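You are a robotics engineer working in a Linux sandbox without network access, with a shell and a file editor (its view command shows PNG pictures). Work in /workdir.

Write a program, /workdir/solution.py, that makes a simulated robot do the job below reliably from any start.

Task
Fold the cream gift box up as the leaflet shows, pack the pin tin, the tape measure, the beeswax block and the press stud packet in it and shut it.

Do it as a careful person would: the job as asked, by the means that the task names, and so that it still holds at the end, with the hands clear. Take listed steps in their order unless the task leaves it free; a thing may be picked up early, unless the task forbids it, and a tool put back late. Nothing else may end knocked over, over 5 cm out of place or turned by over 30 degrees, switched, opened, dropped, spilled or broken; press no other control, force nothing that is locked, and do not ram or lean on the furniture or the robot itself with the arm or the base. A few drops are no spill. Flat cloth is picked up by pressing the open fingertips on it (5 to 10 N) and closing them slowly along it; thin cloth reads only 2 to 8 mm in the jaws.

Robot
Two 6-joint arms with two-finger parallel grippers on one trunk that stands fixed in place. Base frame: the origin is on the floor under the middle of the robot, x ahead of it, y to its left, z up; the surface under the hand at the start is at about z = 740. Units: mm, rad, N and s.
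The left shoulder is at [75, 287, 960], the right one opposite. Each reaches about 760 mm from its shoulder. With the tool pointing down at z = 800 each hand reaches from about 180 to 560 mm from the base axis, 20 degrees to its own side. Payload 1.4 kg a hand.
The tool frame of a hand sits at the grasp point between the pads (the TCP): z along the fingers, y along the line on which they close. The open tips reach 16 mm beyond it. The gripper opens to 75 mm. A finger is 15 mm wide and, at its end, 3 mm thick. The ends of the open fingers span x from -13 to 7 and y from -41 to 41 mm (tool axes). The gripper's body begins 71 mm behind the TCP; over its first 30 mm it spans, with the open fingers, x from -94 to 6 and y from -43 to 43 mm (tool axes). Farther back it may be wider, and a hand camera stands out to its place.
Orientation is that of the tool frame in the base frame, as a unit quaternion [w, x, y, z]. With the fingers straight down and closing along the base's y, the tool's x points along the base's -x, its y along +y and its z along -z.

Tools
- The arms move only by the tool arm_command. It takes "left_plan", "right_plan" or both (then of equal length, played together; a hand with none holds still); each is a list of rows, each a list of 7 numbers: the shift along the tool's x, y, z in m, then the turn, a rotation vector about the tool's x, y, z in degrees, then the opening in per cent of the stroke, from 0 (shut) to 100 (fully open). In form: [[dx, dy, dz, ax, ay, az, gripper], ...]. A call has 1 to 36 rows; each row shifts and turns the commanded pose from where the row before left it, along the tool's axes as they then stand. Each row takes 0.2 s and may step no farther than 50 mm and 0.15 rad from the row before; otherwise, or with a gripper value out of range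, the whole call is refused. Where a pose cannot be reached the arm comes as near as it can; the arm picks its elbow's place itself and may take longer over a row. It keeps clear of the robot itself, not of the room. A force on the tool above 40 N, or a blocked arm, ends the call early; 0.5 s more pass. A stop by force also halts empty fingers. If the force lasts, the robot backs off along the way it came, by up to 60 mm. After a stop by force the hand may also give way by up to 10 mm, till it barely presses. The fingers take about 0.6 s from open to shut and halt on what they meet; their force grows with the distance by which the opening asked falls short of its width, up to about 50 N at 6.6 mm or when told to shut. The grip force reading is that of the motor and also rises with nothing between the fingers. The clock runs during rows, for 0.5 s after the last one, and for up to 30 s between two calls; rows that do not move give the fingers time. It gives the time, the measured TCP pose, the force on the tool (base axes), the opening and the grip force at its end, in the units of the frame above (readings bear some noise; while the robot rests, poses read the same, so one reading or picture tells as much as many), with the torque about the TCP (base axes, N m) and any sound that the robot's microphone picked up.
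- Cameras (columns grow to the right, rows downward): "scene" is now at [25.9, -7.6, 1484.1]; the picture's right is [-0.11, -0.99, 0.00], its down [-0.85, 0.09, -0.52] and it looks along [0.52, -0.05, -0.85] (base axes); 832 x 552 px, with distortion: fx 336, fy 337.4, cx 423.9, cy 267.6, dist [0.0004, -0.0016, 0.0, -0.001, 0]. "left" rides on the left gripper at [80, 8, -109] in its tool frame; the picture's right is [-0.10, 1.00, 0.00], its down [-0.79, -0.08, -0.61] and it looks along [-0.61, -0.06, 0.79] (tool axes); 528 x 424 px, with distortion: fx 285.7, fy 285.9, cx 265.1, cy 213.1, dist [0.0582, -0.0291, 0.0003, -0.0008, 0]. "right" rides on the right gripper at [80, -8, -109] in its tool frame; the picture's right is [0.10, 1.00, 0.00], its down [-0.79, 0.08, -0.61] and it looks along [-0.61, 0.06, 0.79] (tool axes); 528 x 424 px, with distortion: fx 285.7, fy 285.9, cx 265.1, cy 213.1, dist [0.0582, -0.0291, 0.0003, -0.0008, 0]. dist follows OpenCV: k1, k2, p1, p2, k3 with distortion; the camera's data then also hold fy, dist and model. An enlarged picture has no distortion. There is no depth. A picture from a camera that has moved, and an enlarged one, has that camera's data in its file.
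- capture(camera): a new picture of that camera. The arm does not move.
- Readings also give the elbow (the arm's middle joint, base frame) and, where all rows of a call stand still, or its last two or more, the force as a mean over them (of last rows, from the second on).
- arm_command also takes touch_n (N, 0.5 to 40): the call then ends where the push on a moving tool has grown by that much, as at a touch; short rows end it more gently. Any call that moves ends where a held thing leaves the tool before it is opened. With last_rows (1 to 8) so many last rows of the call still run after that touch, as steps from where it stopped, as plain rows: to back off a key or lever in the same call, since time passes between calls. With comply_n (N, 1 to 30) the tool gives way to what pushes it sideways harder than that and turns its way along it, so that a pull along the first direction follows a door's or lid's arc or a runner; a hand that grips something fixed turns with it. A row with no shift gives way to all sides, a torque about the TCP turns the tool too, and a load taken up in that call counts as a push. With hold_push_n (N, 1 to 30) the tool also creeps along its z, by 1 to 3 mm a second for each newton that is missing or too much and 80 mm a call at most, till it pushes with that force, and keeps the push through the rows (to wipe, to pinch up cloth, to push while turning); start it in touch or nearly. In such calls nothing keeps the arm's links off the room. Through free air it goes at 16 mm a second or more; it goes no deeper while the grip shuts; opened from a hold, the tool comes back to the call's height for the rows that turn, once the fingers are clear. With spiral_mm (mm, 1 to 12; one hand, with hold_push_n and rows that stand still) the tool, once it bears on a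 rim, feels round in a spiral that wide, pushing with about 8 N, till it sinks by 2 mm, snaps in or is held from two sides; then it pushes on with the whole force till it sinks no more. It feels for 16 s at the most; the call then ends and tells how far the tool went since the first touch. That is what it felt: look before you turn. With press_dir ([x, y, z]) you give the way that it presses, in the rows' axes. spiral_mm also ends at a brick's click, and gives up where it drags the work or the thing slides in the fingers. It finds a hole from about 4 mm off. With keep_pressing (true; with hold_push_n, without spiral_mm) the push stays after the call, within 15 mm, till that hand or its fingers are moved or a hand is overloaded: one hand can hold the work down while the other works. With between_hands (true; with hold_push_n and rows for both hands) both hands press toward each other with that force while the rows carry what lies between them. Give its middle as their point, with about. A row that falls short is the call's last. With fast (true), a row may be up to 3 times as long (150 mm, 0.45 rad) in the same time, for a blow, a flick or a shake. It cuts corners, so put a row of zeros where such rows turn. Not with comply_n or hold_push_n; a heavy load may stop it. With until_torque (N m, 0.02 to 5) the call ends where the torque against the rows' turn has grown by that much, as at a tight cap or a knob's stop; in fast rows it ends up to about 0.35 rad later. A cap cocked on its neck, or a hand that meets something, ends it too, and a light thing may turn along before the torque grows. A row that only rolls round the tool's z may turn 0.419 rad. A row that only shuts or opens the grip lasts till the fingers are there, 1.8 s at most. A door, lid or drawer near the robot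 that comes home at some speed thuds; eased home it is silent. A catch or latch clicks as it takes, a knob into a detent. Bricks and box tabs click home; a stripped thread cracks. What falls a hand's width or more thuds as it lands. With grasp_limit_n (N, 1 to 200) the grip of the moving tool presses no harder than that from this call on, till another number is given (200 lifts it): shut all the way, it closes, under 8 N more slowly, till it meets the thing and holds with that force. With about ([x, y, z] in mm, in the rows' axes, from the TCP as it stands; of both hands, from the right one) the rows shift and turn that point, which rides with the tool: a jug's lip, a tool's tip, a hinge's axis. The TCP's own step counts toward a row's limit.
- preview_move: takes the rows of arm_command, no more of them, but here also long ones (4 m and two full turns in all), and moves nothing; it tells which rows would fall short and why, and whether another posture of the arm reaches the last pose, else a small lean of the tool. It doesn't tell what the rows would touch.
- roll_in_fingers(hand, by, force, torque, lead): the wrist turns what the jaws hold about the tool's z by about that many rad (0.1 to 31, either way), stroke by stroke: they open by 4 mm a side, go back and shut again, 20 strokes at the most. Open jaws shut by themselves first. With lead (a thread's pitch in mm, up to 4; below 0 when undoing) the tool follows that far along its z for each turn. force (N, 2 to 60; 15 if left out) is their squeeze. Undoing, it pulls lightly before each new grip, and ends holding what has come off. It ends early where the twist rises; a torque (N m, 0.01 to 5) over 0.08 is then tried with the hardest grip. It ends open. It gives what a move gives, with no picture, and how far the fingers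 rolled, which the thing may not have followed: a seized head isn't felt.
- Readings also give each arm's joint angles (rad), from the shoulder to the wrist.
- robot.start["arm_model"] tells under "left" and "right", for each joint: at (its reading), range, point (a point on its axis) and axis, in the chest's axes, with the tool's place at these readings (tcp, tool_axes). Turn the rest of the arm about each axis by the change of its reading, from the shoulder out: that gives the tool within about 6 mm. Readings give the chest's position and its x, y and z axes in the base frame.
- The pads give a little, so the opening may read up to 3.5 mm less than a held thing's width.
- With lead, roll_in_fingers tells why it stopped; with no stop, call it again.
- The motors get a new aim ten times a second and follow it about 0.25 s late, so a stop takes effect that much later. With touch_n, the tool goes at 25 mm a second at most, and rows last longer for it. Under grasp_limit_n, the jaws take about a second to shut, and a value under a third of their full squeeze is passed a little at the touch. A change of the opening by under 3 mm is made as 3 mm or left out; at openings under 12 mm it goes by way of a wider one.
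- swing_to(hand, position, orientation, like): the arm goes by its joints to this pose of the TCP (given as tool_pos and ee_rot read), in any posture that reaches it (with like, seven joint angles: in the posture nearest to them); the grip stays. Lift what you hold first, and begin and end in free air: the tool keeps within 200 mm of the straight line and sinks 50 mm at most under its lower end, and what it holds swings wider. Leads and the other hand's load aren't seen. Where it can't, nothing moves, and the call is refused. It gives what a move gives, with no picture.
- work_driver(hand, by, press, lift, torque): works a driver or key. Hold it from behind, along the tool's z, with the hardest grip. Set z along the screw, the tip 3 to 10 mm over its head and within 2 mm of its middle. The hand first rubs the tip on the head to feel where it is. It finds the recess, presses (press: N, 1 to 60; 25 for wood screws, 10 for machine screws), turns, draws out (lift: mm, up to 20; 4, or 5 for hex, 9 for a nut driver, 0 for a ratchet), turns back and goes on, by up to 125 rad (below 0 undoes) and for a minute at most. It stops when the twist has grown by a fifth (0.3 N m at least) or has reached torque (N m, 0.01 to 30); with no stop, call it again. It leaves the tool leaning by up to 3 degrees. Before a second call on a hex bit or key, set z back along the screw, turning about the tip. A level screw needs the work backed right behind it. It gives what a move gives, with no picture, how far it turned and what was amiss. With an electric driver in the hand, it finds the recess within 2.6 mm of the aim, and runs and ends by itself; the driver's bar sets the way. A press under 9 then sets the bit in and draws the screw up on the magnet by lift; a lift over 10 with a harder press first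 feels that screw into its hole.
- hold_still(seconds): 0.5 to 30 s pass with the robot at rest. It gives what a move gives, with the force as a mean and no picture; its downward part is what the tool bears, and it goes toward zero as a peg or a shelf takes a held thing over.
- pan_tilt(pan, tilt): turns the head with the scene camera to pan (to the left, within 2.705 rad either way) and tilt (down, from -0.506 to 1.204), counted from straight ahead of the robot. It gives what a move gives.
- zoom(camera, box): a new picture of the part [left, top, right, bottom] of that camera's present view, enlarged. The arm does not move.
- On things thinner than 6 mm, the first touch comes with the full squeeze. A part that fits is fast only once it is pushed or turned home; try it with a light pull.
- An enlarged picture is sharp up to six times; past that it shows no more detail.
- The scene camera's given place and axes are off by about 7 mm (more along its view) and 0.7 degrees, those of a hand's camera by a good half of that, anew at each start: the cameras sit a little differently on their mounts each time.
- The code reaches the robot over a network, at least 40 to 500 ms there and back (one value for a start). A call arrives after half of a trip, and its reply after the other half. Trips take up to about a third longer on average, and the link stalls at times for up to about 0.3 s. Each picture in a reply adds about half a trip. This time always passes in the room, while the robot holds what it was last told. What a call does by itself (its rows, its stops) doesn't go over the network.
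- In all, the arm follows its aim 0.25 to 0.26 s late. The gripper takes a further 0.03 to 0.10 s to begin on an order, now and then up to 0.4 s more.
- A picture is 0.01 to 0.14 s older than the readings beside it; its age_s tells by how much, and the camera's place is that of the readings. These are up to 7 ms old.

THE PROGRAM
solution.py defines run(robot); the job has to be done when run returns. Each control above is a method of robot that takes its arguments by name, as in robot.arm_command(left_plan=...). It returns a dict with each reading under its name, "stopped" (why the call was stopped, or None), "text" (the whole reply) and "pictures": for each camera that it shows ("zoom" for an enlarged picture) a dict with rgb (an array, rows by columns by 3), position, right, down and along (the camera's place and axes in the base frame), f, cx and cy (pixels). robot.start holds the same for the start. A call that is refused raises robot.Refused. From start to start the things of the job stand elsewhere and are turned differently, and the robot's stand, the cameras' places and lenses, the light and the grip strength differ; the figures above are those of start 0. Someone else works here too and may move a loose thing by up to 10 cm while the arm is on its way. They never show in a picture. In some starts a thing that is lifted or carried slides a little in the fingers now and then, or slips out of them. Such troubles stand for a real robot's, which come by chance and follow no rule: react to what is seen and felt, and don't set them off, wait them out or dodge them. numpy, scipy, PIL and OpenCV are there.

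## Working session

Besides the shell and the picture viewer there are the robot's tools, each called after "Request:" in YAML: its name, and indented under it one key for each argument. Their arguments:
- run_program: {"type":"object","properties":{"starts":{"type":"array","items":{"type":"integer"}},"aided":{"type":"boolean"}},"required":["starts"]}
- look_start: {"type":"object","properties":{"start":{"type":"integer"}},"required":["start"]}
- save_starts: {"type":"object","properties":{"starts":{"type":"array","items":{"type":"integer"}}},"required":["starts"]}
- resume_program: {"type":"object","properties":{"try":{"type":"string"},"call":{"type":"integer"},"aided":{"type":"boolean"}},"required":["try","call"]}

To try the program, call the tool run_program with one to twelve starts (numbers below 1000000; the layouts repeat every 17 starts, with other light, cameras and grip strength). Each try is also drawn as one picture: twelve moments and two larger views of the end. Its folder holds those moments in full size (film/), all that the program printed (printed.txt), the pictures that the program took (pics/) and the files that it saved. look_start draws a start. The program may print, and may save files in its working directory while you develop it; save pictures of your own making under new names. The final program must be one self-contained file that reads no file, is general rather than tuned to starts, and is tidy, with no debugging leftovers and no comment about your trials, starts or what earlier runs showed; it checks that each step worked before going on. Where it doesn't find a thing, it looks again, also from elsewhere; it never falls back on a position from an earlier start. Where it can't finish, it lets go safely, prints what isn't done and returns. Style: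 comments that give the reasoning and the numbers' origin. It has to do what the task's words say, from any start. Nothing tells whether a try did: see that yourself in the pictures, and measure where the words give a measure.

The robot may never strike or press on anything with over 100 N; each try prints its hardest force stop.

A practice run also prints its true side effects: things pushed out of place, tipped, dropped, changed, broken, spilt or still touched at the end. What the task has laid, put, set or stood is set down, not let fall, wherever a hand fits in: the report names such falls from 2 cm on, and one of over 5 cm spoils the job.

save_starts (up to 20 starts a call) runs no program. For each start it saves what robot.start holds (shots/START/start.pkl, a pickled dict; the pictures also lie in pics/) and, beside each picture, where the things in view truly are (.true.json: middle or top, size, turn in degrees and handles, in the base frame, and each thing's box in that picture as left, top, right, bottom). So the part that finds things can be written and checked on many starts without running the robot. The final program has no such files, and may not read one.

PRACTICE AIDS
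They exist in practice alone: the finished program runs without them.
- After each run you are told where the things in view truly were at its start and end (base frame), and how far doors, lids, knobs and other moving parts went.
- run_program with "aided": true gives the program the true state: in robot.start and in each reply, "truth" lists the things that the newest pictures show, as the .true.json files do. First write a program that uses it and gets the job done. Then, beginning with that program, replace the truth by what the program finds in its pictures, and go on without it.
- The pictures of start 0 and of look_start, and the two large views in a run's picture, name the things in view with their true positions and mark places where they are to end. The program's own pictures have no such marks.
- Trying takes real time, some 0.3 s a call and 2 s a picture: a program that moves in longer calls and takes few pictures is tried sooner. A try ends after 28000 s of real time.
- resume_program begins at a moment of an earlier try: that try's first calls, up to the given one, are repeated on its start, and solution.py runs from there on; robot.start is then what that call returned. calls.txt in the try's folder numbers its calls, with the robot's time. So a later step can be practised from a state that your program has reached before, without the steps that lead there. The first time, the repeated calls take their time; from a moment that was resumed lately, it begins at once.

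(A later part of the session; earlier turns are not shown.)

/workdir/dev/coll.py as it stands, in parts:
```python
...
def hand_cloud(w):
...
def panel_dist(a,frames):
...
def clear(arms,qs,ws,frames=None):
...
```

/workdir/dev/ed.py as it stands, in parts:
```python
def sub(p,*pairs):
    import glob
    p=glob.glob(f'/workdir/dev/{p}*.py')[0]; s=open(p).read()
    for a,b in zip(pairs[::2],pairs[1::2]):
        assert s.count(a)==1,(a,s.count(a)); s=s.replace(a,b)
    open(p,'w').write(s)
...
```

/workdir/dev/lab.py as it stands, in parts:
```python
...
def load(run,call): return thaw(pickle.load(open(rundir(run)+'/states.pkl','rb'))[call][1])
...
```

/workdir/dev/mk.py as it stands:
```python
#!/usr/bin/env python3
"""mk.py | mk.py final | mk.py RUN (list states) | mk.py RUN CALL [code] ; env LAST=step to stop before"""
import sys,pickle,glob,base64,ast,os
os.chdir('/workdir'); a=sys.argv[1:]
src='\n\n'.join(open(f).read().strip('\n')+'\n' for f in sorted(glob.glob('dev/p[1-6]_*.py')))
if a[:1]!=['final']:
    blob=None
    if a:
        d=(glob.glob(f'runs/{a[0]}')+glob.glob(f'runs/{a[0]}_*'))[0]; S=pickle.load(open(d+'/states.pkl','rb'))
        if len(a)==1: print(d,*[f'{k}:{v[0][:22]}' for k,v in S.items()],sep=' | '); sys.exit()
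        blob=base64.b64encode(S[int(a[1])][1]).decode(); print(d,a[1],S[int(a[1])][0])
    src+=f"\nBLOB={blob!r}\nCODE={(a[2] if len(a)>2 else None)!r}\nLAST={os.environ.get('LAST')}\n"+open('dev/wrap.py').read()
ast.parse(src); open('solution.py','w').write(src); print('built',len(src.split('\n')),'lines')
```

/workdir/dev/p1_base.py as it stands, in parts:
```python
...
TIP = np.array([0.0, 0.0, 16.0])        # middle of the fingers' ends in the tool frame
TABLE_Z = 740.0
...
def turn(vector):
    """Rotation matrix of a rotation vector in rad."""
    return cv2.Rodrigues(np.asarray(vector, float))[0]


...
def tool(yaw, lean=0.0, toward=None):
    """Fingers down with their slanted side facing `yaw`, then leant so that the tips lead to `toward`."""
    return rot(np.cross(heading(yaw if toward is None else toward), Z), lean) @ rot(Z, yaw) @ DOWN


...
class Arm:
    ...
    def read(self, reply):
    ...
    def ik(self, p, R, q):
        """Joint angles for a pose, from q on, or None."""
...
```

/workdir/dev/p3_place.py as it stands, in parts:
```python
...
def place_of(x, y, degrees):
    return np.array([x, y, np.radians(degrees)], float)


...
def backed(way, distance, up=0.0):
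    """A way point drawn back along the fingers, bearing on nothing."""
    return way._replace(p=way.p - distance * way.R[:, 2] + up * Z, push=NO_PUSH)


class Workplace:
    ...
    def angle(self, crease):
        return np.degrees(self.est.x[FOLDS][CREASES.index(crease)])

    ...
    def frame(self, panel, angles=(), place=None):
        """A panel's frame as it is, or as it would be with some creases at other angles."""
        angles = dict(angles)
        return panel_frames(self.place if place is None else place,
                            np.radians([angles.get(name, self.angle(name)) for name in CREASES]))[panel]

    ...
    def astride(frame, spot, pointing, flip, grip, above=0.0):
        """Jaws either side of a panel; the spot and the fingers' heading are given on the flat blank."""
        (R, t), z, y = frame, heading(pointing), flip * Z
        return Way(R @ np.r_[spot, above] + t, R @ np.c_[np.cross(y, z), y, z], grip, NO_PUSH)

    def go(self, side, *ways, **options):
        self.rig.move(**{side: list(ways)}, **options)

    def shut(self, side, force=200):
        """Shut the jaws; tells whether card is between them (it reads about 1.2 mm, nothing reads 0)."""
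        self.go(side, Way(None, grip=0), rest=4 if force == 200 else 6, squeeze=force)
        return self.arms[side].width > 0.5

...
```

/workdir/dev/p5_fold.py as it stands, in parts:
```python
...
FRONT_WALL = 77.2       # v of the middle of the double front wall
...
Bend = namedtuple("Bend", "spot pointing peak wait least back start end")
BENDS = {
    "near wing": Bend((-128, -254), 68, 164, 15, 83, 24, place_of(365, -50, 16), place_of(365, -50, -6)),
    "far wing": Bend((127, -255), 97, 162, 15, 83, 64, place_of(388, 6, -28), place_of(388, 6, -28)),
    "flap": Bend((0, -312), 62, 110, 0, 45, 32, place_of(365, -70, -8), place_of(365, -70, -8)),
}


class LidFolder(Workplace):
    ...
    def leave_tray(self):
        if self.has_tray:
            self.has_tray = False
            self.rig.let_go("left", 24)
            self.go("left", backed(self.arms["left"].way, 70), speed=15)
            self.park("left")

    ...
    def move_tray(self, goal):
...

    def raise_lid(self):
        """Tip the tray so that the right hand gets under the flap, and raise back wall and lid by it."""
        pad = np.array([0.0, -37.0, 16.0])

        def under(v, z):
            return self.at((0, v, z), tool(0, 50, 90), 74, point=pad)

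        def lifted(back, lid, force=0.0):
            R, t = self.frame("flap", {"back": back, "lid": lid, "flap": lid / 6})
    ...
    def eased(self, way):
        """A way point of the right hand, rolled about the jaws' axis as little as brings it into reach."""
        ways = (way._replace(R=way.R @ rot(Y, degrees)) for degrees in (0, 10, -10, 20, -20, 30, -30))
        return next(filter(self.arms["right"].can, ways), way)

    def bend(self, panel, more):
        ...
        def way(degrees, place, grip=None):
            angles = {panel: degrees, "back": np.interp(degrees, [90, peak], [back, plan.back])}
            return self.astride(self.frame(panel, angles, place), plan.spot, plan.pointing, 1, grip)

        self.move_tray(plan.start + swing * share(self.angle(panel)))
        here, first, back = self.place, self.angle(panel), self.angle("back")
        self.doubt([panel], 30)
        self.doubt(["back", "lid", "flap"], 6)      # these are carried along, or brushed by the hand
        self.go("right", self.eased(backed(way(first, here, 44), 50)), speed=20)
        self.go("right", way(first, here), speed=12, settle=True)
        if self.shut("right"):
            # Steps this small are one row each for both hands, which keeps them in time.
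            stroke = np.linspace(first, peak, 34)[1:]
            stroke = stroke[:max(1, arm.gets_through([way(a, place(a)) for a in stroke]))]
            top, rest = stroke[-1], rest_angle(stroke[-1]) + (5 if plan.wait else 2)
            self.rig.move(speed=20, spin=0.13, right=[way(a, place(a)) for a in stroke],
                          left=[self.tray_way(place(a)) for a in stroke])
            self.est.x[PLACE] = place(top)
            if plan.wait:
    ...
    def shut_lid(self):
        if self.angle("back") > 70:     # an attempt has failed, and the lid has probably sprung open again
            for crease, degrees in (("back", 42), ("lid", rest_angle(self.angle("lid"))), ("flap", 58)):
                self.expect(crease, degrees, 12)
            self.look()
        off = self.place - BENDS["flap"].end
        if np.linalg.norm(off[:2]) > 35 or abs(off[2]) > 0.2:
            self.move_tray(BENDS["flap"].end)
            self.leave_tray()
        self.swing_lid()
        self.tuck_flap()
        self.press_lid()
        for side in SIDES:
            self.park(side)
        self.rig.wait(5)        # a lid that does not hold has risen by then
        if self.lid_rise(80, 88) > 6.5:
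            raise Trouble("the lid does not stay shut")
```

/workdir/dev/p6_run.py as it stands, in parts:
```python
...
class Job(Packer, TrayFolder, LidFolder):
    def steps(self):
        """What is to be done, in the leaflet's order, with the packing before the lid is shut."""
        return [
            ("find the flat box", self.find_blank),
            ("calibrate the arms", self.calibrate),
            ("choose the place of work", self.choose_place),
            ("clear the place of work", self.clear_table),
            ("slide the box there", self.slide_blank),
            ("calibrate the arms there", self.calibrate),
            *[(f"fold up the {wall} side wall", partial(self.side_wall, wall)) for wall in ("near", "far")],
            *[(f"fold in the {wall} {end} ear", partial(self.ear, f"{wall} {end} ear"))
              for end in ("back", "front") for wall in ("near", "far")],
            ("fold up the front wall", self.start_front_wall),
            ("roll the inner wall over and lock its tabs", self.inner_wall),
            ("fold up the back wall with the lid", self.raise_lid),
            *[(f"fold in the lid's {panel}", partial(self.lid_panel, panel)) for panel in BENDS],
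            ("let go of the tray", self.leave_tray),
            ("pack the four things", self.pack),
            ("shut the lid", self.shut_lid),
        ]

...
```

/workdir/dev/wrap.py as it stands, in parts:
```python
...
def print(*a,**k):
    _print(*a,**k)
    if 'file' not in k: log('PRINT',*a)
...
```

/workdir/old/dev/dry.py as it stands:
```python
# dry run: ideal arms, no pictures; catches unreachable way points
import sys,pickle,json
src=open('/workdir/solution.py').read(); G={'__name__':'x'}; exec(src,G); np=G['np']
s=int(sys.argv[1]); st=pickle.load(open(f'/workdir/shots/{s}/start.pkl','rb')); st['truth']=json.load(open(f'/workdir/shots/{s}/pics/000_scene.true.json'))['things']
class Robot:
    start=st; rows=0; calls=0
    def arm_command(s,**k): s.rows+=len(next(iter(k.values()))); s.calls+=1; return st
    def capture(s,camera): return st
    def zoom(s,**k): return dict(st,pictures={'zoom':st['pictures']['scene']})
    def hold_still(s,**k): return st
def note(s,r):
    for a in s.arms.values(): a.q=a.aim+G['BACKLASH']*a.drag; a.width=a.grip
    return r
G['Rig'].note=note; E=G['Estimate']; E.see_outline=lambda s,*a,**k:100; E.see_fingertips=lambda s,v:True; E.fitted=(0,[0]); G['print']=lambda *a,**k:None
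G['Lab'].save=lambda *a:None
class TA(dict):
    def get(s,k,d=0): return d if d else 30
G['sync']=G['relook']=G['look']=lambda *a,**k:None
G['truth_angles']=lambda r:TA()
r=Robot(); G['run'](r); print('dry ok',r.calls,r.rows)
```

```bash
cd /workdir; for s in 8 1 2 4 5 7; do echo "=== $s"; sed -n '/STEP 14/,/STEP 18/p' runs/076_start$s/log.txt | grep -E "STEP|LOOK|back=" | cut -c1-210 | sed -e 's/ e\[[^]]*\]//g; s/ f\[[^]]*\]//g' | head -44; done | head -150
```

```text
=== 8
== STEP 14 fold up the back wall with the lid (call 440, cpu 35)
   LOOK [ 384.5 -111.2    7.8] d[-5.5  1.8  0.8] nbe:90>90/95
   LOOK [ 384.6 -112.     7.9] d[-5.4  2.   0.9] nbe:90>90/95
   LOOK [ 365.6 -110.3  -11.9] d[-4.4  1.7  1.1] tilt1.0 nbe:90>90/95
457 903 raise_lid  R[ -4 -51 253] w74.5  flap=2 lid=11 back=82
458 905 raise_lid  R[ -3 -11 245] w74.5  lid=15 back=90
   LOOK [ 365.  -114.4  -11.4] d[-4.  -0.4  1.6] tilt1.0 back:30>34/90 lid:6>-0/0 nbe:90>90/95
== STEP 15 fold in the lid's near wing (call 464, cpu 37)
465 926 move_tray  L[-51 134  18] f w6.0  back=34
   LOOK [360.7 -48.2  15.4] d[-6.3  0.8  0.4] nbe:90>90/95
477 968 park  R[ -12 -434  219] f w74.8  back=31
   LOOK [366.6 -47.1  -7.2] d[-5.4  0.9  0.8] tilt1.0 back:34>30/31 lid:0>-1/-1 flap:-0>-8/-9 nbe:90>90/95 nw:91>90/90
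== STEP 16 fold in the lid's far wing (call 478, cpu 39)
479 973 move_tray  L[ 26 109  19] f w6.0  back=33
   LOOK [365.5  -9.5 -30.5] d[-6.5  1.5  1.5] tilt1.0 nbe:90>90/95 nw:90>89/90
492 1017 park  R[ 180 -438  218] f w74.8  back=31
   LOOK [366.6  -9.7 -30.2] d[-6.4  1.3  0.8] back:31>31/31 lid:-1>-1/-1 flap:-8>0/-1 fw:89>93/90 nbe:90>90/95 nw:89>90/90
== STEP 17 fold in the lid's flap (call 493, cpu 42)
   LOOK [361.5 -73.   -9.2] d[-5.5  1.   0.8] nbe:90>90/95 nw:90>95/90
506 1049 park  R[   4 -412  219] f w75.0  back=29
   LOOK [366.3 -70.9  -8.8] d[-5.7  2.1  1.2] back:31>29/29 lid:-1>0/-0 flap:58>56/57 nbe:90>90/95 nw:95>94/90
== STEP 18 let go of the tray (call 507, cpu 44)
=== 1
== STEP 14 fold up the back wall with the lid (call 360, cpu 32)
   LOOK [ 381.2 -110.7    9.8] d[10.2 -0.7 -0.2] nbe:90>90/96
   LOOK [ 381.9 -113.8   10.1] d[ 9.9 -0.8  0.1] nbe:90>90/96
369 890 move_tray  L[15 79 22] f w5.9  back=-1
370 891 move_tray  L[15 81 19] f w5.9  back=-1
   LOOK [ 366.9 -109.   -12.4] d[ 9.9 -1.   0.6] nbe:90>90/96
381 918 raise_lid  R[ -2  -9 246] w74.9  lid=14 back=90
   LOOK [ 367.9 -110.5  -11.7] d[10.9 -2.5  0.3] back:30>35/90 lid:6>-0/0 nbe:90>90/96
== STEP 15 fold in the lid's near wing (call 387, cpu 34)
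388 942 move_tray  L[-55 132  17] f w5.9  back=35
   LOOK [364.6 -49.3  16. ] d[10.6 -2.3 -0. ] nbe:90>90/96
403 992 park  R[ -19 -433  218] f w74.9  back=26
   LOOK [367.9 -45.7  -6.6] d[11.9 -0.7  0.4] tilt2.0 back:36>27/26 lid:-0>-1/-1 flap:-0>-12/-9 nbe:90>90/96 nw:91>95/88
== STEP 16 fold in the lid's far wing (call 404, cpu 36)
406 1000 move_tray  L[ 27 106  20] f w7.0  back=27
   LOOK [374.1 -14.4 -26.1] d[ 9.1 -1.4 -0.1] nbe:90>90/96 nw:95>88/88
410 1006 move_tray  L[-1 78 21] f w8.6  back=29
   LOOK [375.4 -16.  -26.6] d[ 9.4 -2.   0.4] tilt2.0 nbe:90>90/96 nw:88>86/88
417 1018 move_tray  L[-6 81 21] f w15.6  back=30
420 1023 stand_back  L[-15  79  18] f w31.6  front=90 rim=88 back=27
== STEP 16 fold in the lid's far wing (call 424, cpu 37)
   LOOK [372.3 -17.6 -25.5] d[ 9.3 -1.6  0.5] nbe:90>90/96 nw:86>88/88
431 1046 take_tray  L[-2 81 18] f w5.9  back=26
   LOOK [373.1 -16.2 -25.7] d[ 9.1 -1.2 -0.7] nbe:90>90/96 nw:88>89/88
   LOOK [377.8 -18.7 -26.9] d[ 7.8 -1.7  0.1] tilt1.0 nbe:90>90/96 nw:89>83/88
   LOOK [375.4 -16.6 -26. ] d[ 8.4 -1.6 -0. ] tilt1.0 nbe:90>90/96 nw:83>81/88
443 1065 move_tray  L[-5 81 21] f w13.3  back=27
444 1067 move_tray  L[-7 82 22] f w15.2  back=28
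448 1074 stand_back  L[-19  84  18] f w31.6  front=90 back=27
== STEP 16 fold in the lid's far wing (call 452, cpu 38)
   LOOK [373.8 -14.8 -25.6] d[ 8.8 -0.8  0.4] nbe:90>90/96 nw:81>88/88
   LOOK [372.6 -17.9 -25.6] d[ 8.6 -0.9  0.4] nbe:90>90/96 nw:88>88/88
   LOOK [374.2 -14.2 -26.2] d[ 8.2 -1.2 -0.2] nbe:90>90/96 nw:88>87/88
466 1110 move_tray  L[ 2 81 21] f w8.6  back=28
   LOOK [376.  -13.8 -26.7] d[ 9.  -1.8  0.3] tilt1.0 nbe:90>90/96 nw:87>88/88
479 1131 stand_back  L[-15  85  55] f w30.8  back=27
=== 2
== STEP 14 fold up the back wall with the lid (call 455, cpu 37)
   LOOK [ 378.3 -114.1    9.6] d[-2.7 -5.1 -1.4]
   LOOK [ 379.3 -114.8   10.4] d[-3.7 -4.8 -0.6]
   LOOK [ 366.8 -110.6  -11.7] d[-3.2 -4.6 -0.7] tilt1.0
471 1084 raise_lid  R[ -2 -52 252] w74.5  flap=2 lid=11 back=82
472 1085 raise_lid  R[  0 -11 243] w74.5  lid=14 back=90
   LOOK [ 365.  -109.9  -11.8] d[-3.  -3.9 -0.8] tilt1.0 back:30>33/90 lid:6>2/0
== STEP 15 fold in the lid's near wing (call 478, cpu 39)
479 1108 move_tray  L[-46 125  17] f w6.0  back=35
   LOOK [364.5 -53.   15.9] d[-1.5 -5.  -1.1] tilt1.0
494 1159 park  R[ -19 -431  220] f w75.0  back=29
   LOOK [369.5 -50.5  -6.6] d[-1.5 -4.5 -0.6] tilt1.0 back:33>28/29 lid:2>1/-1 flap:-0>-7/-9 nw:91>96/89
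== STEP 16 fold in the lid's far wing (call 495, cpu 41)
496 1164 move_tray  L[ 23 111  18] f w6.0  back=32
497 1165 move_tray  L[ 23 112  18] f w6.0  back=32
   LOOK [365.   -9.2 -30.3] d[-1.  -5.2 -0.3] nw:96>90/89
   LOOK [366.8  -7.5 -30.9] d[-0.2 -5.5 -0.9] tilt2.0 back:29>30/32 lid:1>1/-1 flap:-8>-8/-2 fw:89>94/91 nw:90>94/89
== STEP 17 fold in the lid's flap (call 510, cpu 44)
   LOOK [363.8 -74.1  -8.3] d[-1.2 -4.1 -0.3] tilt2.0 nw:94>96/89
523 1249 park  R[  -7 -412  218] f w75.0  back=30
   LOOK [363.8 -74.2  -8.6] d[-2.2 -4.2 -1.6] tilt1.0 back:30>31/30 lid:0>-1/-0 flap:58>57/57 nw:96>87/89
== STEP 18 let go of the tray (call 524, cpu 46)
=== 4
== STEP 14 fold up the back wall with the lid (call 448, cpu 37)
   LOOK [ 377.9 -115.1    7.4] d[-7.1 -0.1  0.4]
   LOOK [ 377.7 -113.5    7.5] d[-6.3 -0.5  0.5]
457 1033 move_tray  L[11 77 19] f w6.1  back=-1
   LOOK [ 370.8 -113.   -11.7] d[-6.2  0.   0.3] tilt1.0
468 1059 raise_lid  R[ -4 -51 254] w75.0  flap=2 lid=11 back=82
469 1061 raise_lid  R[ -2 -11 243] w75.0  lid=14 back=90
   LOOK [ 374.7 -123.6  -11.9] d[-4.3 -6.6  0.1] back:30>35/90 lid:6>1/0
== STEP 15 fold in the lid's near wing (call 475, cpu 39)
476 1084 move_tray  L[-78 141  16] f w6.1  back=34
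   LOOK [355.9 -46.5  15.4] d[-6.1 -2.5 -0.6] back:35>39/34 lid:1>-5/0
   LOOK [365.2 -50.3  15.9] d[-6.8 -2.3 -0.1] back:39>40/34 lid:-5>-6/0
493 1136 park  R[ -18 -434  218] f w74.7  back=23
   LOOK [369.5 -48.4  -7. ] d[-6.5 -1.4 -1. ] back:40>29/23 lid:-6>-6/-2 flap:-0>-9/-9 nw:91>90/90
== STEP 16 fold in the lid's far wing (call 494, cpu 42)
   LOOK [368.5  -9.7 -28.3] d[-7.5 -1.7 -0.3] tilt1.0 nw:90>88/90
500 1148 move_tray  L[ 0 77 20] f w6.3  back=24
   LOOK [369.1 -10.9 -28.8] d[-7.9 -1.9 -0.8] tilt1.0 nw:88>89/90
514 1173 park  L[-212  335  224] f w75.0  back=25
== STEP 16 fold in the lid's far wing (call 516, cpu 43)
   LOOK [369.9  -9.6 -27.9] d[-7.1 -0.6  0.1] back:28>24/25 lid:-6>-2/-3 flap:-8>-12/-8 fw:0>-1/0 nw:89>90/90
   LOOK [370.6 -10.8 -27.4] d[-7.4 -0.8  0.6] nw:90>89/90
   LOOK [371.2 -10.9 -28.6] d[-6.8 -0.9  0.4] tilt1.0 nw:89>88/90
   LOOK [372.3 -12.2 -28.7] d[-7.7 -1.2  0.3] tilt1.0 nw:88>88/90
546 1255 park  R[ 161 -444  219] f w75.0  back=22
   LOOK [371.1 -12.5 -28.9] d[-7.9 -1.5  0.1] tilt1.0 back:24>21/22 lid:-2>1/1 flap:-11>11/4 fw:89>89/88 nw:88>90/90
== STEP 17 fold in the lid's flap (call 547, cpu 47)
548 1260 move_tray  L[-15  12  19] f w6.1  front=90 fbe=95 back=25
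   LOOK [353.4 -70.8 -14.1] d[-6.6  0.2  0.9] flap:11>9/4 nw:90>93/90
   LOOK [362.3 -69.5  -8.4] d[-6.7 -0.5  0.6] nw:93>94/90
565 1298 park  R[  -1 -414  220] f w74.9  back=22
   LOOK [361.7 -67.5  -9.3] d[-5.3 -0.5 -0.3] tilt1.0 back:23>24/22 lid:0>-2/-1 flap:58>55/57 nw:94>94/90
== STEP 18 let go of the tray (call 566, cpu 49)
=== 5
== STEP 14 fold up the back wall with the lid (call 382, cpu 35)
   LOOK [ 381.3 -106.8   11.5] d[-1.7  4.2  1.5] fbe:90>91/96
   LOOK [ 381.3 -106.1   11.6] d[-1.7  3.9  1.6]
   LOOK [ 364.2 -111.2  -11.9] d[-1.8  3.8  1.1]
404 920 raise_lid  R[ -1 -50 252] w74.8  flap=2 lid=11 back=83
405 922 raise_lid  R[ -1 -10 244] w74.8  lid=15 back=90
   LOOK [ 367.3 -113.8  -11.3] d[0.3 3.2 1.7] tilt1.0 back:30>33/90 lid:6>5/3
== STEP 15 fold in the lid's near wing (call 411, cpu 37)
412 945 move_tray  L[-53 131  19] f w6.0  back=36
   LOOK [364.6 -51.5  16.2] d[-1.4  2.5  1.2] tilt1.0
423 989 park  R[ -20 -432  219] f w75.0  back=26
   LOOK [368.3 -49.   -7.2] d[-1.7  4.   0.8] tilt2.0 back:33>27/26 lid:5>3/2 flap:-0>-7/-10 nw:91>95/89
== STEP 16 fold in the lid's far wing (call 424, cpu 39)
425 994 move_tray  L[ 22 109  17] f w6.0  back=30
   LOOK [366.6  -8.9 -29.6] d[-2.4  3.1  1.4] tilt1.0 nw:95>91/89
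438 1042 park  R[ 175 -441  218] f w74.8  back=31
   LOOK [366.3  -9.  -29.6] d[-2.7  3.   1.4] tilt2.0 back:28>27/31 lid:3>5/1 flap:-8>-3/-2 fw:89>90/90 nw:91>91/89
== STEP 17 fold in the lid's flap (call 439, cpu 42)
   LOOK [360.  -70.9 -10.8] d[-2.   2.1  0.2] tilt1.0 nw:91>93/89
450 1075 park  R[  23 -416  218] f w74.8  back=27
   LOOK [362.4 -72.4 -10.5] d[-0.6  2.6  0.5] tilt2.0 back:27>25/27 lid:5>7/2 flap:58>55/58 nw:93>95/89
== STEP 18 let go of the tray (call 451, cpu 44)
=== 7
```

```bash
cd /workdir; cat > /tmp/f3.py <<'EOF'
exec(open('/workdir/dev/lab.py').read()); import itertools
j=load('076_start8',493); aR,aL=j.arms['right'],j.arms['left']
for a in (aR,aL): a.offset=a.offset*0
def test(X,y,psi,pointing,flat,pback=32,backs=(12,22,32,40),peak=114,verbose=False,su=0):
    pl=place_of(X,y,psi); cl={}
    ql=aL.ik(np.r_[pl[:2],TABLE_Z]+turn(Z*pl[2])@[0,FRONT_WALL,18],turn(Z*pl[2])@tool(0,0,-90),aL.aim)
    if ql is None: return None
    cl['ll']=np.degrees(np.minimum(ql-aL.limits[:,0],aL.limits[:,1]-ql)).min()
    for back in backs:
        def way(d,grip=10):
            return j.astride(j.frame('flap',{'flap':d,'lid':-1,'back':np.interp(d,[90,110],[back,pback])},pl),(su,-312),pointing,1,grip)
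        q=aR.aim.copy(); first=max(-9,flat-back+1); take=way(first,44)._replace(p=way(-9).p)
        for name,w in [('app',backed(take,50)),('first',take)]+[(d,way(d)) for d in (10,30,45,60,75,90,100,peak) if d>first]+[('out',backed(way(58,24),50))]:
            q=aR.ik(w.p,w.R,q)
            if q is None or q[2]<0.6: return None
            m=np.degrees(np.minimum(q-aR.limits[:,0],aR.limits[:,1]-q))
            cl['j']=min(cl.get('j',99),m.min()); cl['sing']=min(cl.get('sing',99),np.degrees(q[4]),180-np.degrees(q[4]))
            if m.min()<0: return None
            c=clear(j.arms,{'left':ql,'right':q} if name in(60,peak,'out') else {'right':q},{'left':6,'right':w.grip})
            for k,(v,n) in c.items(): cl[k]=min(cl.get(k,999),v)
            if verbose: print(back,name,np.degrees(q),{k:(round(v),n) for k,(v,n) in c.items() if v<50})
    return cl
def score(cl): return min(cl['j']*3,cl['ll']*3,cl['sing']*2,cl['rslab']-10,cl['rown'],cl['rtab']+10,cl['hands']-10,cl['rleaf'],cl['lleaf'])
if __name__=='__main__':
    import time; t=time.time(); out=[]
    for a in itertools.product((365,385,400),(-110,-70,-30),(-16,-8,0,10),(50,62,75,90),(25,33)):
        cl=test(*a)
        if cl: out.append((score(cl),a,{k:round(v) for k,v in cl.items() if v<50}))
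    out.sort(key=lambda x:-x[0])
    for o in out[:30]: print(round(o[0]),*o[1:])
    print(time.time()-t,len(out))
EOF
python3 /tmp/f3.py
```

```text
56 (365, -30, 10, 62, 33) {'ll': 44, 'j': 22, 'sing': 29, 'rtab': 46}
56 (400, -30, 10, 62, 33) {'ll': 39, 'j': 22, 'sing': 29, 'rtab': 46}
56 (385, -30, 10, 62, 33) {'ll': 42, 'j': 22, 'sing': 29, 'rtab': 46}
56 (400, -70, 0, 62, 33) {'ll': 31, 'j': 26, 'sing': 29, 'rtab': 46}
56 (400, -30, 0, 62, 33) {'ll': 36, 'j': 27, 'sing': 29, 'rtab': 46}
52 (385, -70, 0, 62, 33) {'ll': 34, 'j': 25, 'sing': 29, 'rtab': 46}
49 (365, -110, 10, 50, 33) {'ll': 35, 'j': 18, 'sing': 25, 'rtab': 40}
49 (365, -30, 10, 50, 33) {'ll': 44, 'j': 23, 'sing': 25, 'rtab': 40}
49 (400, -70, 10, 50, 33) {'ll': 35, 'j': 23, 'sing': 25, 'rtab': 40}
49 (385, -30, 10, 50, 33) {'ll': 42, 'j': 23, 'sing': 25, 'rtab': 40}
49 (365, -70, 10, 50, 33) {'ll': 40, 'j': 23, 'sing': 25, 'rtab': 40}
49 (400, -110, 10, 50, 33) {'ll': 28, 'j': 22, 'sing': 25, 'rtab': 40}
49 (400, -30, 10, 50, 33) {'ll': 39, 'j': 23, 'sing': 25, 'rtab': 40}
49 (385, -110, 10, 50, 33) {'ll': 31, 'j': 21, 'sing': 25, 'rtab': 40}
49 (385, -70, 10, 50, 33) {'ll': 37, 'j': 23, 'sing': 25, 'rtab': 40}
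49 (400, -110, 0, 50, 33) {'ll': 24, 'j': 23, 'sing': 25, 'rtab': 40}
47 (385, -30, 0, 62, 33) {'ll': 39, 'j': 27, 'sing': 29, 'rtab': 46}
44 (400, -110, 0, 62, 33) {'ll': 24, 'j': 15, 'sing': 29, 'rtab': 46}
44 (400, -70, -8, 75, 33) {'ll': 28, 'j': 15, 'sing': 33}
44 (385, -30, 0, 62, 25) {'ll': 39, 'j': 20, 'sing': 22, 'rtab': 34}
44 (400, -30, 0, 62, 25) {'ll': 36, 'j': 20, 'sing': 22, 'rtab': 34}
44 (400, -70, 0, 62, 25) {'ll': 31, 'j': 16, 'sing': 23, 'rtab': 34}
43 (385, -70, 0, 62, 25) {'ll': 34, 'j': 14, 'sing': 23, 'rtab': 34}
41 (385, -110, 0, 62, 33) {'ll': 27, 'j': 14, 'sing': 29, 'rtab': 46}
41 (400, -30, 0, 75, 33) {'ll': 36, 'j': 15, 'sing': 32}
40 (400, -70, 0, 50, 33) {'ll': 31, 'j': 23, 'sing': 25, 'rtab': 40}
40 (400, -30, 0, 50, 33) {'ll': 36, 'j': 23, 'sing': 25, 'rtab': 40}
39 (385, -30, 0, 75, 33) {'ll': 39, 'j': 15, 'sing': 32, 'hands': 49}
38 (365, -70, 10, 50, 25) {'ll': 40, 'j': 17, 'sing': 19, 'rtab': 29}
38 (400, -30, 10, 50, 25) {'ll': 39, 'j': 17, 'sing': 19, 'rtab': 29}
35.309715270996094 183
```

```bash
cd /workdir; cat > /tmp/f4.py <<'EOF'
src=open('/tmp/f3.py').read().replace("if __name__=='__main__':","if 0:"); exec(src)
for base in ((385,-60,2,60,33),(385,-50,4,60,33),(385,-60,4,57,33),(380,-50,5,58,33)):
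    print(base,round(score(test(*base))))
    for d in ((-22,0,0),(15,0,0),(0,-20,0),(0,20,0),(0,0,-6),(0,0,6)):
        a=tuple(np.add(base[:3],d))+base[3:]; cl=test(*a); print('    ',d,cl and round(score(cl)),cl and {k:round(v) for k,v in cl.items() if v<45})
# finger-flap clearance on the way in
for back in (12,17,24,32):
    pl=place_of(385,-60,2)
    def fr(d): return j.frame('flap',{'flap':d,'lid':-1,'back':back},pl)
    first=max(-9,34-back); take=j.astride(fr(first),(0,-312),60,1,44)._replace(p=j.astride(fr(-9),(0,-312),60,1,44).p)
    F=hand_cloud(44)[0]; o=[]
    for s in (40,30,20,10,0):
        w=backed(take,s); P=np.c_[w.p+(F[:,:3]-TIP)@w.R.T,F[:,3]]
        o.append(round(panel_dist(P,{'flap':fr(-9)})['flap']))
    print(back,first,o)
EOF
python3 /tmp/f4.py; cat dev/ed.py; sed -n 1,205p dev/p4_items.py
```

```text
(385, -60, 2, 60, 33) 56
     (-22, 0, 0) 38 {'ll': 39, 'j': 26, 'sing': 28}
     (15, 0, 0) 56 {'ll': 33, 'j': 26, 'sing': 28}
     (0, -20, 0) 56 {'ll': 33, 'j': 23, 'sing': 28}
     (0, 20, 0) 56 {'ll': 38, 'j': 26, 'sing': 28}
     (0, 0, -6) 15 {'ll': 34, 'j': 26, 'sing': 28, 'rslab': 25}
     (0, 0, 6) 56 {'ll': 38, 'j': 20, 'sing': 28}
(385, -50, 4, 60, 33) 56
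     (-22, 0, 0) 51 {'ll': 41, 'j': 26, 'sing': 28}
     (15, 0, 0) 56 {'ll': 35, 'j': 26, 'sing': 28}
     (0, -20, 0) 56 {'ll': 35, 'j': 23, 'sing': 28}
     (0, 20, 0) 56 {'ll': 40, 'j': 26, 'sing': 28}
     (0, 0, -6) 29 {'ll': 36, 'j': 26, 'sing': 28, 'rslab': 39}
     (0, 0, 6) 56 {'ll': 39, 'j': 20, 'sing': 28}
(385, -60, 4, 57, 33) 54
     (-22, 0, 0) 45 {'ll': 40, 'j': 25, 'sing': 27, 'rtab': 44}
     (15, 0, 0) 54 {'ll': 34, 'j': 25, 'sing': 27, 'rtab': 44}
     (0, -20, 0) 54 {'ll': 34, 'j': 25, 'sing': 27, 'rtab': 44}
     (0, 20, 0) 54 {'ll': 39, 'j': 25, 'sing': 27, 'rtab': 44}
     (0, 0, -6) 23 {'ll': 35, 'j': 25, 'sing': 27, 'rtab': 44, 'rslab': 33}
     (0, 0, 6) 54 {'ll': 38, 'j': 23, 'sing': 27, 'rtab': 44}
(380, -50, 5, 58, 33) 55
     (-22, 0, 0) 48 {'ll': 42, 'j': 26, 'sing': 28, 'rtab': 45}
     (15, 0, 0) 55 {'ll': 36, 'j': 26, 'sing': 28, 'rtab': 45}
     (0, -20, 0) 55 {'ll': 36, 'j': 25, 'sing': 28, 'rtab': 45}
     (0, 20, 0) 55 {'ll': 41, 'j': 26, 'sing': 28, 'rtab': 45}
     (0, 0, -6) 27 {'ll': 37, 'j': 26, 'sing': 28, 'rtab': 45, 'rslab': 37}
     (0, 0, 6) 55 {'ll': 40, 'j': 22, 'sing': 28, 'rtab': 45}
12 22 [17, 11, 10, 10, 10]
17 17 [17, 12, 12, 12, 12]
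24 10 [18, 15, 14, 14, 14]
32 2 [20, 17, 17, 17, 17]
def sub(p,*pairs):
    import glob
    p=glob.glob(f'/workdir/dev/{p}*.py')[0]; s=open(p).read()
    for a,b in zip(pairs[::2],pairs[1::2]):
        assert s.count(a)==1,(a,s.count(a)); s=s.replace(a,b)
    open(p,'w').write(s)
def between(p,a,b,new):
    import glob
    p=glob.glob(f'/workdir/dev/{p}*.py')[0]; s=open(p).read(); assert s.count(a)==1,(a,s.count(a)); i=s.index(a); k=s.index(b,i) if b else len(s)
    open(p,'w').write(s[:i]+new+s[k:])
# ---------------------------------------------------------------- carrying the things

Grasp = namedtuple("Grasp", "cost yaw lean width length")
NOT_SEEN = Sighting(None, 0, 0.0)
GRIP_HEIGHT = 6.0       # of the tips over the table
GRIP_FORCE = 9          # many times the things' weight, yet gentle on wax and a light packet
# The fingers' slanted side rises at 42 degrees; leant by half of that they need the least room in the box.
BOX_LEANS = (21, 28)
# Two rows of two, clear of the walls that the wings and the flap slide down.
BOX_SPOTS = {"press stud packet": (39, -31), "pin tin": (39, 33), "beeswax block": (-39, -33),
             "tape measure": (-39, 30)}


class Packer(Workplace):
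    """Finds the things and carries them with the left hand, on whose side they lie."""

    def __init__(self, robot):
        super().__init__(robot)
        self.items, self.holding = {}, None

    def see_items(self):
        """Find all things from the head; the hand's camera looks for what is hidden from there."""
        self.park("left")
        view = self.zoom(np.array([[x, y, TABLE_Z] for x in (230, 690) for y in (-200, 440)]), 5)
        self.items, views = {}, [view]
        for spot in ((270, 250), (300, 40), (430, 150), None):
            for name, item in ITEMS.items():
                seen = self.est.find_item(views[-1], item, (450, 120), (250, 330), 2)
                if seen and seen.score > self.items.get(name, NOT_SEEN).score:
                    self.items[name] = seen
            # A thing in full view scores over 0.7; less may be a part of it, or a shadow.
            if not spot or all(self.items.get(name, NOT_SEEN).score > 0.66 for name in ITEMS):
                break
            p = np.r_[spot, TABLE_Z + 170]
            self.go("left", Way(p, tool(self.arms["left"].radial(p)[0]), 75, NO_PUSH), rest=2)
            views.append(self.picture("left"))
        if len(self.items) < len(ITEMS):
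            raise Trouble("not to be seen: " + ", ".join(name for name in ITEMS if name not in self.items))
        return view

    def grasp(self, name, leans):
        """The best way to take a thing by its sides with the fingers clear of its neighbours, or None."""
        arm, item, (xy, yaw, _) = self.arms["left"], ITEMS[name], self.items[name]
        radial, choices = arm.radial(xy)[0], []
        sides = [(a, 0) for a in range(0, 360, 15)] if item.round else [(yaw + 90 * k, k % 2) for k in range(4)]
        for facing, crosswise in sides:
            off = (facing - radial + 180) % 360 - 180
            length, width = item.size[::-1] if crosswise else item.size
            fingers = np.array([xy + along * cs(facing) + across * (width / 2 + 13) * cs(facing + 90)
                                for along in (-16, 0, 16) for across in (-1, 1)])
            room = min(outside(ITEMS[other], seen.yaw, *(fingers - seen.xy).T).min()
                       for other, seen in self.items.items() if other != name)
            for rank, lean in enumerate(leans):
                if abs(off) < 100 and room > 0 and all(
                        arm.can(Way(np.r_[xy, TABLE_Z + z], tool(facing, lean))) for z in (GRIP_HEIGHT, 85)):
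                    cost = 3 * max(0, 12 - room) + abs(off) / 10 + 3 * rank + width / 5
                    choices.append(Grasp(cost, radial + off, lean, width, length))
                    break
        return min(choices, default=None)

    def pick(self, name, leans):
        """Take a thing and lift it over its neighbours; gives the grasp, or None if it has to be sought anew."""
        arm = self.arms["left"]
        for _ in range(3):
            grasp, before = self.grasp(name, leans), self.items[name]
            if grasp is None:
                return None
            R, opening = tool(grasp.yaw, grasp.lean), min(75, grasp.width + 20)
            self.go("left", Way(np.r_[before.xy, TABLE_Z + 85], R, 75, NO_PUSH), speed=35, settle=True)
            # Look from close by: it may have been moved while the arm was on its way.
            seen = self.est.find_item(self.picture("left"), ITEMS[name], before.xy, (120, 120), 1)
            if seen is None:
                return None
            self.items[name] = seen
            turned = (seen.yaw - before.yaw + 90) % 180 - 90
            if np.linalg.norm(seen.xy - before.xy) < 12 and abs(turned) < 20:
                break
        else:
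            return None
        R, p = tool(grasp.yaw + turned, grasp.lean), np.r_[seen.xy, TABLE_Z + GRIP_HEIGHT]
        self.go("left", Way(p + 26 * Z, R, opening), speed=15, settle=True)
        self.go("left", Way(p), speed=6, rest=2)
        if arm.pose()[0][2] < p[2] + 7:     # else a finger has come down on it
            self.shut("left", GRIP_FORCE)
            if abs(arm.width - grasp.width) < 9:
                self.holding = arm.width
                self.go("left", Way(p + 28 * Z), speed=8)
                if self.still_held():
                    return grasp
        self.go("left", Way(None, grip=opening), rest=3, squeeze=200)
        self.go("left", Way(p + 80 * Z), speed=15)
        return None

    def still_held(self):
        if self.holding and self.arms["left"].width < self.holding - 8:
            self.holding = None
        return bool(self.holding)

    def put(self, xy, R, floor, via=()):
        """Carry the held thing through the given points and set it down; the jaws open only a little."""
        arm, p = self.arms["left"], np.r_[xy, TABLE_Z + GRIP_HEIGHT + floor]
        for point in via or [p + 28 * Z]:
            self.go("left", Way(point, R), speed=22)
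            if not self.still_held():
                break
        else:
            self.rig.settle("left")
            self.go("left", Way(p + 14 * Z), speed=10, settle=True)
            # The soft arm is sent 3 mm too deep, so that the thing surely stands before it is let go.
            self.go("left", Way(p - 3 * Z), speed=4, rest=2)
            self.rig.let_go("left", min(75, arm.width + 10) if self.still_held() else arm.grip)
        self.holding = None
        self.go("left", Way(np.r_[arm.way.p[:2], TABLE_Z + 110]), speed=15, squeeze=200)

    def clear_table(self):
        """Set aside the things that lie where the box is slid and folded, or where they are awkward to take."""
        xs, ys = np.arange(180.0, 720, 4), np.arange(-240.0, 480, 4)
        grid = np.stack(np.meshgrid(xs, ys, indexing="ij"), -1)
        arm, moved = self.arms["left"], set()
        for _ in range(10):
            view = self.see_items()
            # The blank's sweep with a margin; at the goal also the room for the hand that scoops up the panels.
            needed = np.zeros(grid.shape[:2], bool)
            for place, ahead in [(place, 205) for place in np.linspace(self.place, self.goal, 8)] + [(self.goal, 238)]:
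                u, v = np.moveaxis((grid - place[:2]) @ turn(Z * place[2])[:2, :2], -1, 0)
                needed |= ((np.abs(u) < 112) & (v < ahead) | (np.abs(u) < 168) & (v < ahead - 45)) & (v > -350)
            beside = 4 * cv2.distanceTransform(np.uint8(~needed), cv2.DIST_L2, 5)
            cell = {name: tuple(np.clip(np.int32((seen.xy - grid[0, 0]) / 4), 0, np.array(needed.shape) - 1))
                    for name, seen in self.items.items()}
            in_the_way = [name for name in ITEMS if beside[cell[name]] < max(ITEMS[name].size) / 2
                          or name not in moved and self.grasp(name, BOX_LEANS) is None]
            if not in_the_way:
                return
            leans = BOX_LEANS + (10, 0, 36, 45)
            name = min(in_the_way, key=lambda name: (self.grasp(name, leans) or (1e3,))[0])
            table = self.est.from_above(view, view.table, xs, ys, TABLE_Z) > 0.5
            for seen in self.items.values():
                table |= np.linalg.norm(grid - seen.xy, axis=-1) < 48
            table = cv2.morphologyEx(np.uint8(table), cv2.MORPH_CLOSE, np.ones((5, 5)))
            on_table = 4 * cv2.distanceTransform(np.pad(table, 1), cv2.DIST_L2, 5)[1:-1, 1:-1]
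            apart = np.min([np.linalg.norm(grid - seen.xy, axis=-1)
                            for other, seen in self.items.items() if other != name], 0)
            reach = np.linalg.norm(grid - arm.points[0][:2], axis=-1)
            cost = (np.linalg.norm(grid - self.items[name].xy, axis=-1) / 20 + np.maximum(0, np.abs(reach - 390) - 100)
                    + sum(np.maximum(0, wanted - room) + 20 * np.maximum(0, least - room) for room, wanted, least
                          in ((beside, 44, 38), (on_table, 60, 36), (apart, 95, 76))))
            xy = grid[np.unravel_index(cost.argmin(), cost.shape)]
            grasp = self.pick(name, leans)
            if grasp:
                ways = (Way(np.r_[xy, TABLE_Z + 20], tool(arm.radial(xy)[0] + off, grasp.lean))
                        for off in (0, -30, 30, -60, 60))
                way = next(filter(arm.can, ways), arm.way)
                self.put(way.p[:2], way.R, 0.0)
                moved.add(name)
        raise Trouble("the things could not be moved out of the box's way")

    def in_box(self, name):
        """Where a thing lies in the box's frame if it is within the walls, else None."""
        spot = (self.items[name].xy - self.place[:2]) @ self.axes[:2, :2]
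        return spot if np.all(np.abs(spot) < (96, 79)) else None

    def extent(self, name):
        """Half of a thing's size along u and v."""
        item, (c, s) = ITEMS[name], np.abs(cs(self.items[name].yaw - np.degrees(self.place[2])))
        return np.array(item.size) / 2 if item.round else np.array([[c, s], [s, c]]) @ item.size / 2

    def packed(self, name):
        """Whether a thing lies in the box, clear of the walls that the wings and the flap slide down."""
        spot = self.in_box(name)
        return spot is not None and np.all((abs(spot[0]), spot[1]) + self.extent(name) < (88, 70))

    def pack(self):
        for _ in range(12):
            self.park("left")
            self.look()
            self.see_items()
            left = [name for name in ITEMS if not self.packed(name)]
            if not left:
                return
            choices = [(self.grasp(name, leans), leans, name) for name in left
                       for leans in (BOX_LEANS, (10, 36, 0, 45))]
            choices = [(leans != BOX_LEANS, grasp.cost > 35, name, leans) for grasp, leans, name in choices if grasp]
            if not choices:
                break
            name, leans = min(choices, key=lambda choice: choice[:2])[2:]
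            grasp = self.pick(name, leans)
            if grasp is None:
                continue
            # The jaws close along u. Take the thing's own spot, or the nearest one that the others leave free.
            half = np.array([grasp.width / 2 + 9, grasp.length / 2])
            spots = np.mgrid[-40:41, -63 + half[1]:63 - half[1]].reshape(2, -1).T
            cost = np.linalg.norm(spots - BOX_SPOTS[name], axis=1)
            for other in ITEMS:
                if other != name and self.in_box(other) is not None:
                    gap = (np.abs(spots - self.in_box(other)) - half - self.extent(other)).max(1)
                    cost += 20 * np.maximum(0, 5 - gap)
            u, v = spots[cost.argmin()]
            R = tool(-90, grasp.lean)
            path = [(u, 125, 34), (u, 125, 76), (u, v, 76)]
            if self.in_box(name) is not None:
                path = [(*self.in_box(name), 76), (u, v, 76)]
            self.put(self.at((u, v, 0), R).p[:2], self.axes @ R, CARD, [self.at(p, R).p for p in path])
        raise Trouble("not packed: " + ", ".join(left))
```

```bash
cd /workdir; cat > /tmp/e.py <<'EOF'
exec(open('/workdir/dev/ed.py').read())
sub('p5',
'''    "flap": Bend((0, -312), 62, 110, 0, 45, 32, place_of(365, -70, -8), place_of(365, -70, -8)),
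}
''','''    "flap": Bend((0, -312), 60, 110, 0, 45, 32, place_of(383, -50, 5), place_of(383, -50, 5)),
}
PACKING_PLACE = place_of(365, -70, -8)      # the left hand reaches into the tray, and the right one behind the lid
''',
'''    def raise_lid(self):''','''    def set_tray_ready(self):
        self.move_tray(PACKING_PLACE)
        self.leave_tray()

    def raise_lid(self):''',
'''        self.go("right", self.eased(backed(way(first, here, 44), 50)), speed=20)
        self.go("right", way(first, here), speed=12, settle=True)
''','''        take = way(first, here, 44)
        if panel == "flap":
            # In line with the flap of a low lid, the wrist would lie on the table and the camera at the robot's
            # stand. So the hand slopes down by at least 33 degrees, and the jaws begin the bend as they shut.
            first = max(first, 33 - back - self.angle("lid"))
            take = take._replace(R=way(first, here).R)
        self.go("right", self.eased(backed(take, 50)), speed=20)
        self.go("right", take, speed=12, settle=True)
''',
'''        off = self.place - BENDS["flap"].end
        if np.linalg.norm(off[:2]) > 35 or abs(off[2]) > 0.2:
            self.move_tray(BENDS["flap"].end)
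            self.leave_tray()
''','''        off = self.place - PACKING_PLACE
        if np.linalg.norm(off[:2]) > 35 or abs(off[2]) > 0.2:
            self.set_tray_ready()
''')
sub('p6','''("let go of the tray", self.leave_tray),''','''("set the tray ready for packing", self.set_tray_ready),''')
EOF
python3 /tmp/e.py; cat dev/dry.py; python3 dev/dry.py 380 14 20 2>&1 | tail -30
```

```text
# dry run of the folding with ideal arms and no pictures: unreachable way points and least clearances.  dry.py X [first last]
exec(open('/workdir/dev/lab.py').read()); import traceback
st=pickle.load(open('/workdir/shots/1/start.pkl','rb')); GX=float(sys.argv[1]); first,last=(map(int,sys.argv[2:4]) if len(sys.argv)>2 else (6,99))
class Robot:
    start=st; rows=0; calls=0
    def arm_command(s,**k): s.rows+=len(next(iter(k.values()))); s.calls+=1; return dict(stopped=None,text='')
    def hold_still(s,**k): return {}
least={}
def note(s,r):
    f=sys._getframe(1)
    while f.f_code.co_name in('move','go','settle','wait','shut','let_go'): f=f.f_back
    for a in s.arms.values():
        q=a.ik(a.way.p,a.way.R,a.aim+a.offset); a.q=q-a.offset+BACKLASH*a.drag; a.width=max(a.grip,6 if a.side=='left' else 1.2)
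    if cur[0]>=first:
        c=clear(s.arms,{h:a.q for h,a in s.arms.items()},{h:a.grip for h,a in s.arms.items()}); d=least.setdefault((cur[0],f.f_code.co_name),{})
        for h,a in s.arms.items(): m=np.degrees(np.minimum(a.q-a.limits[:,0],a.limits[:,1]-a.q)); c[h[0]+'lim']=(m.min(),'j%d'%(m.argmin()+1)); c[h[0]+'elbow']=(np.degrees(a.q[2]),'')
        for k,v in c.items(): d[k]=min(d.get(k,(1e9,)),(v[0],v[1],f.f_lineno))
    s.clicks=2; return r
Rig.note=note; Job.look=lambda s:None
r=Robot(); j=Job(r); j.later_goal=j.goal=place_of(GX,-110,10); j.est.x[PLACE]=j.goal
j.expect=lambda k,d,s=1:Job.expect(j,k,94 if k=='lid' and d>50 else d,s)
LIM=dict(hands=50,slab=42,own=30,tab=6,lim=9,elbow=45,leaf=-99)
for i,(name,f) in list(enumerate(j.steps()))[6:last]:
    cur=[i]
    if 'pack' in name: continue
    try: f()
    except Exception: print(name); traceback.print_exc(limit=-3)
print('dry',r.calls,r.rows)
for k,d in least.items():
    o=[f'{n}={v[0]:.0f}({v[1]})@{v[2]}' for n,v in d.items() if v[0]<LIM[n if n=='hands' else n[1:]]]
    if o: print(*k,*o)
dry 226 2064
14 raise_lid hands=27(wrist-finger)@1675 rslab=39(cam)@1673 rlim=6(j4)@1669
15 bend rlim=4(j6)@1726
```

View /workdir/runs/077_start1713/film.png

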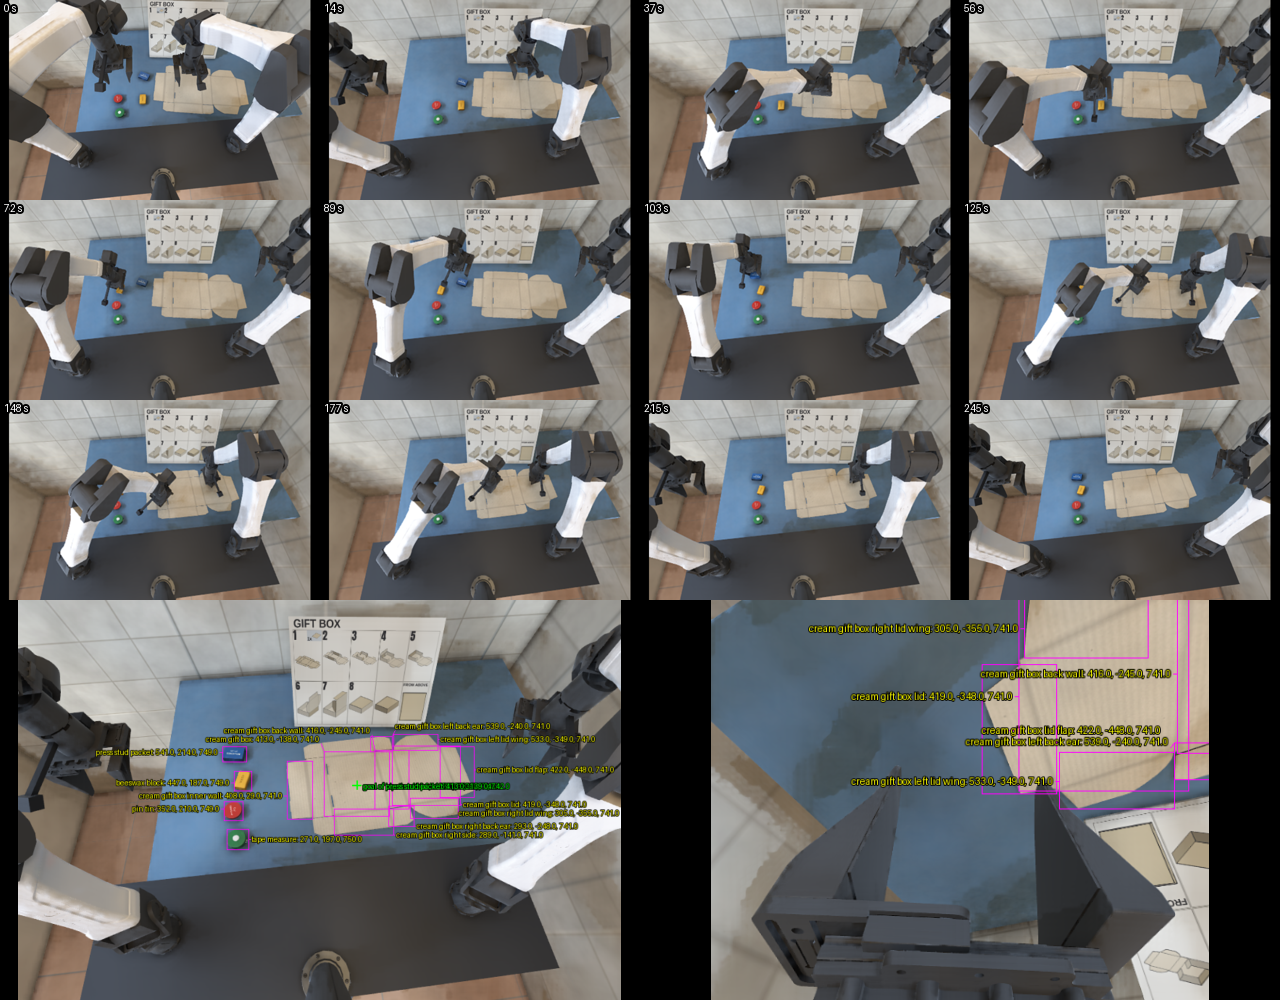

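```bash
cd /workdir; LAST=6 python3 dev/mk.py
```

```text
built 2047 lines
```

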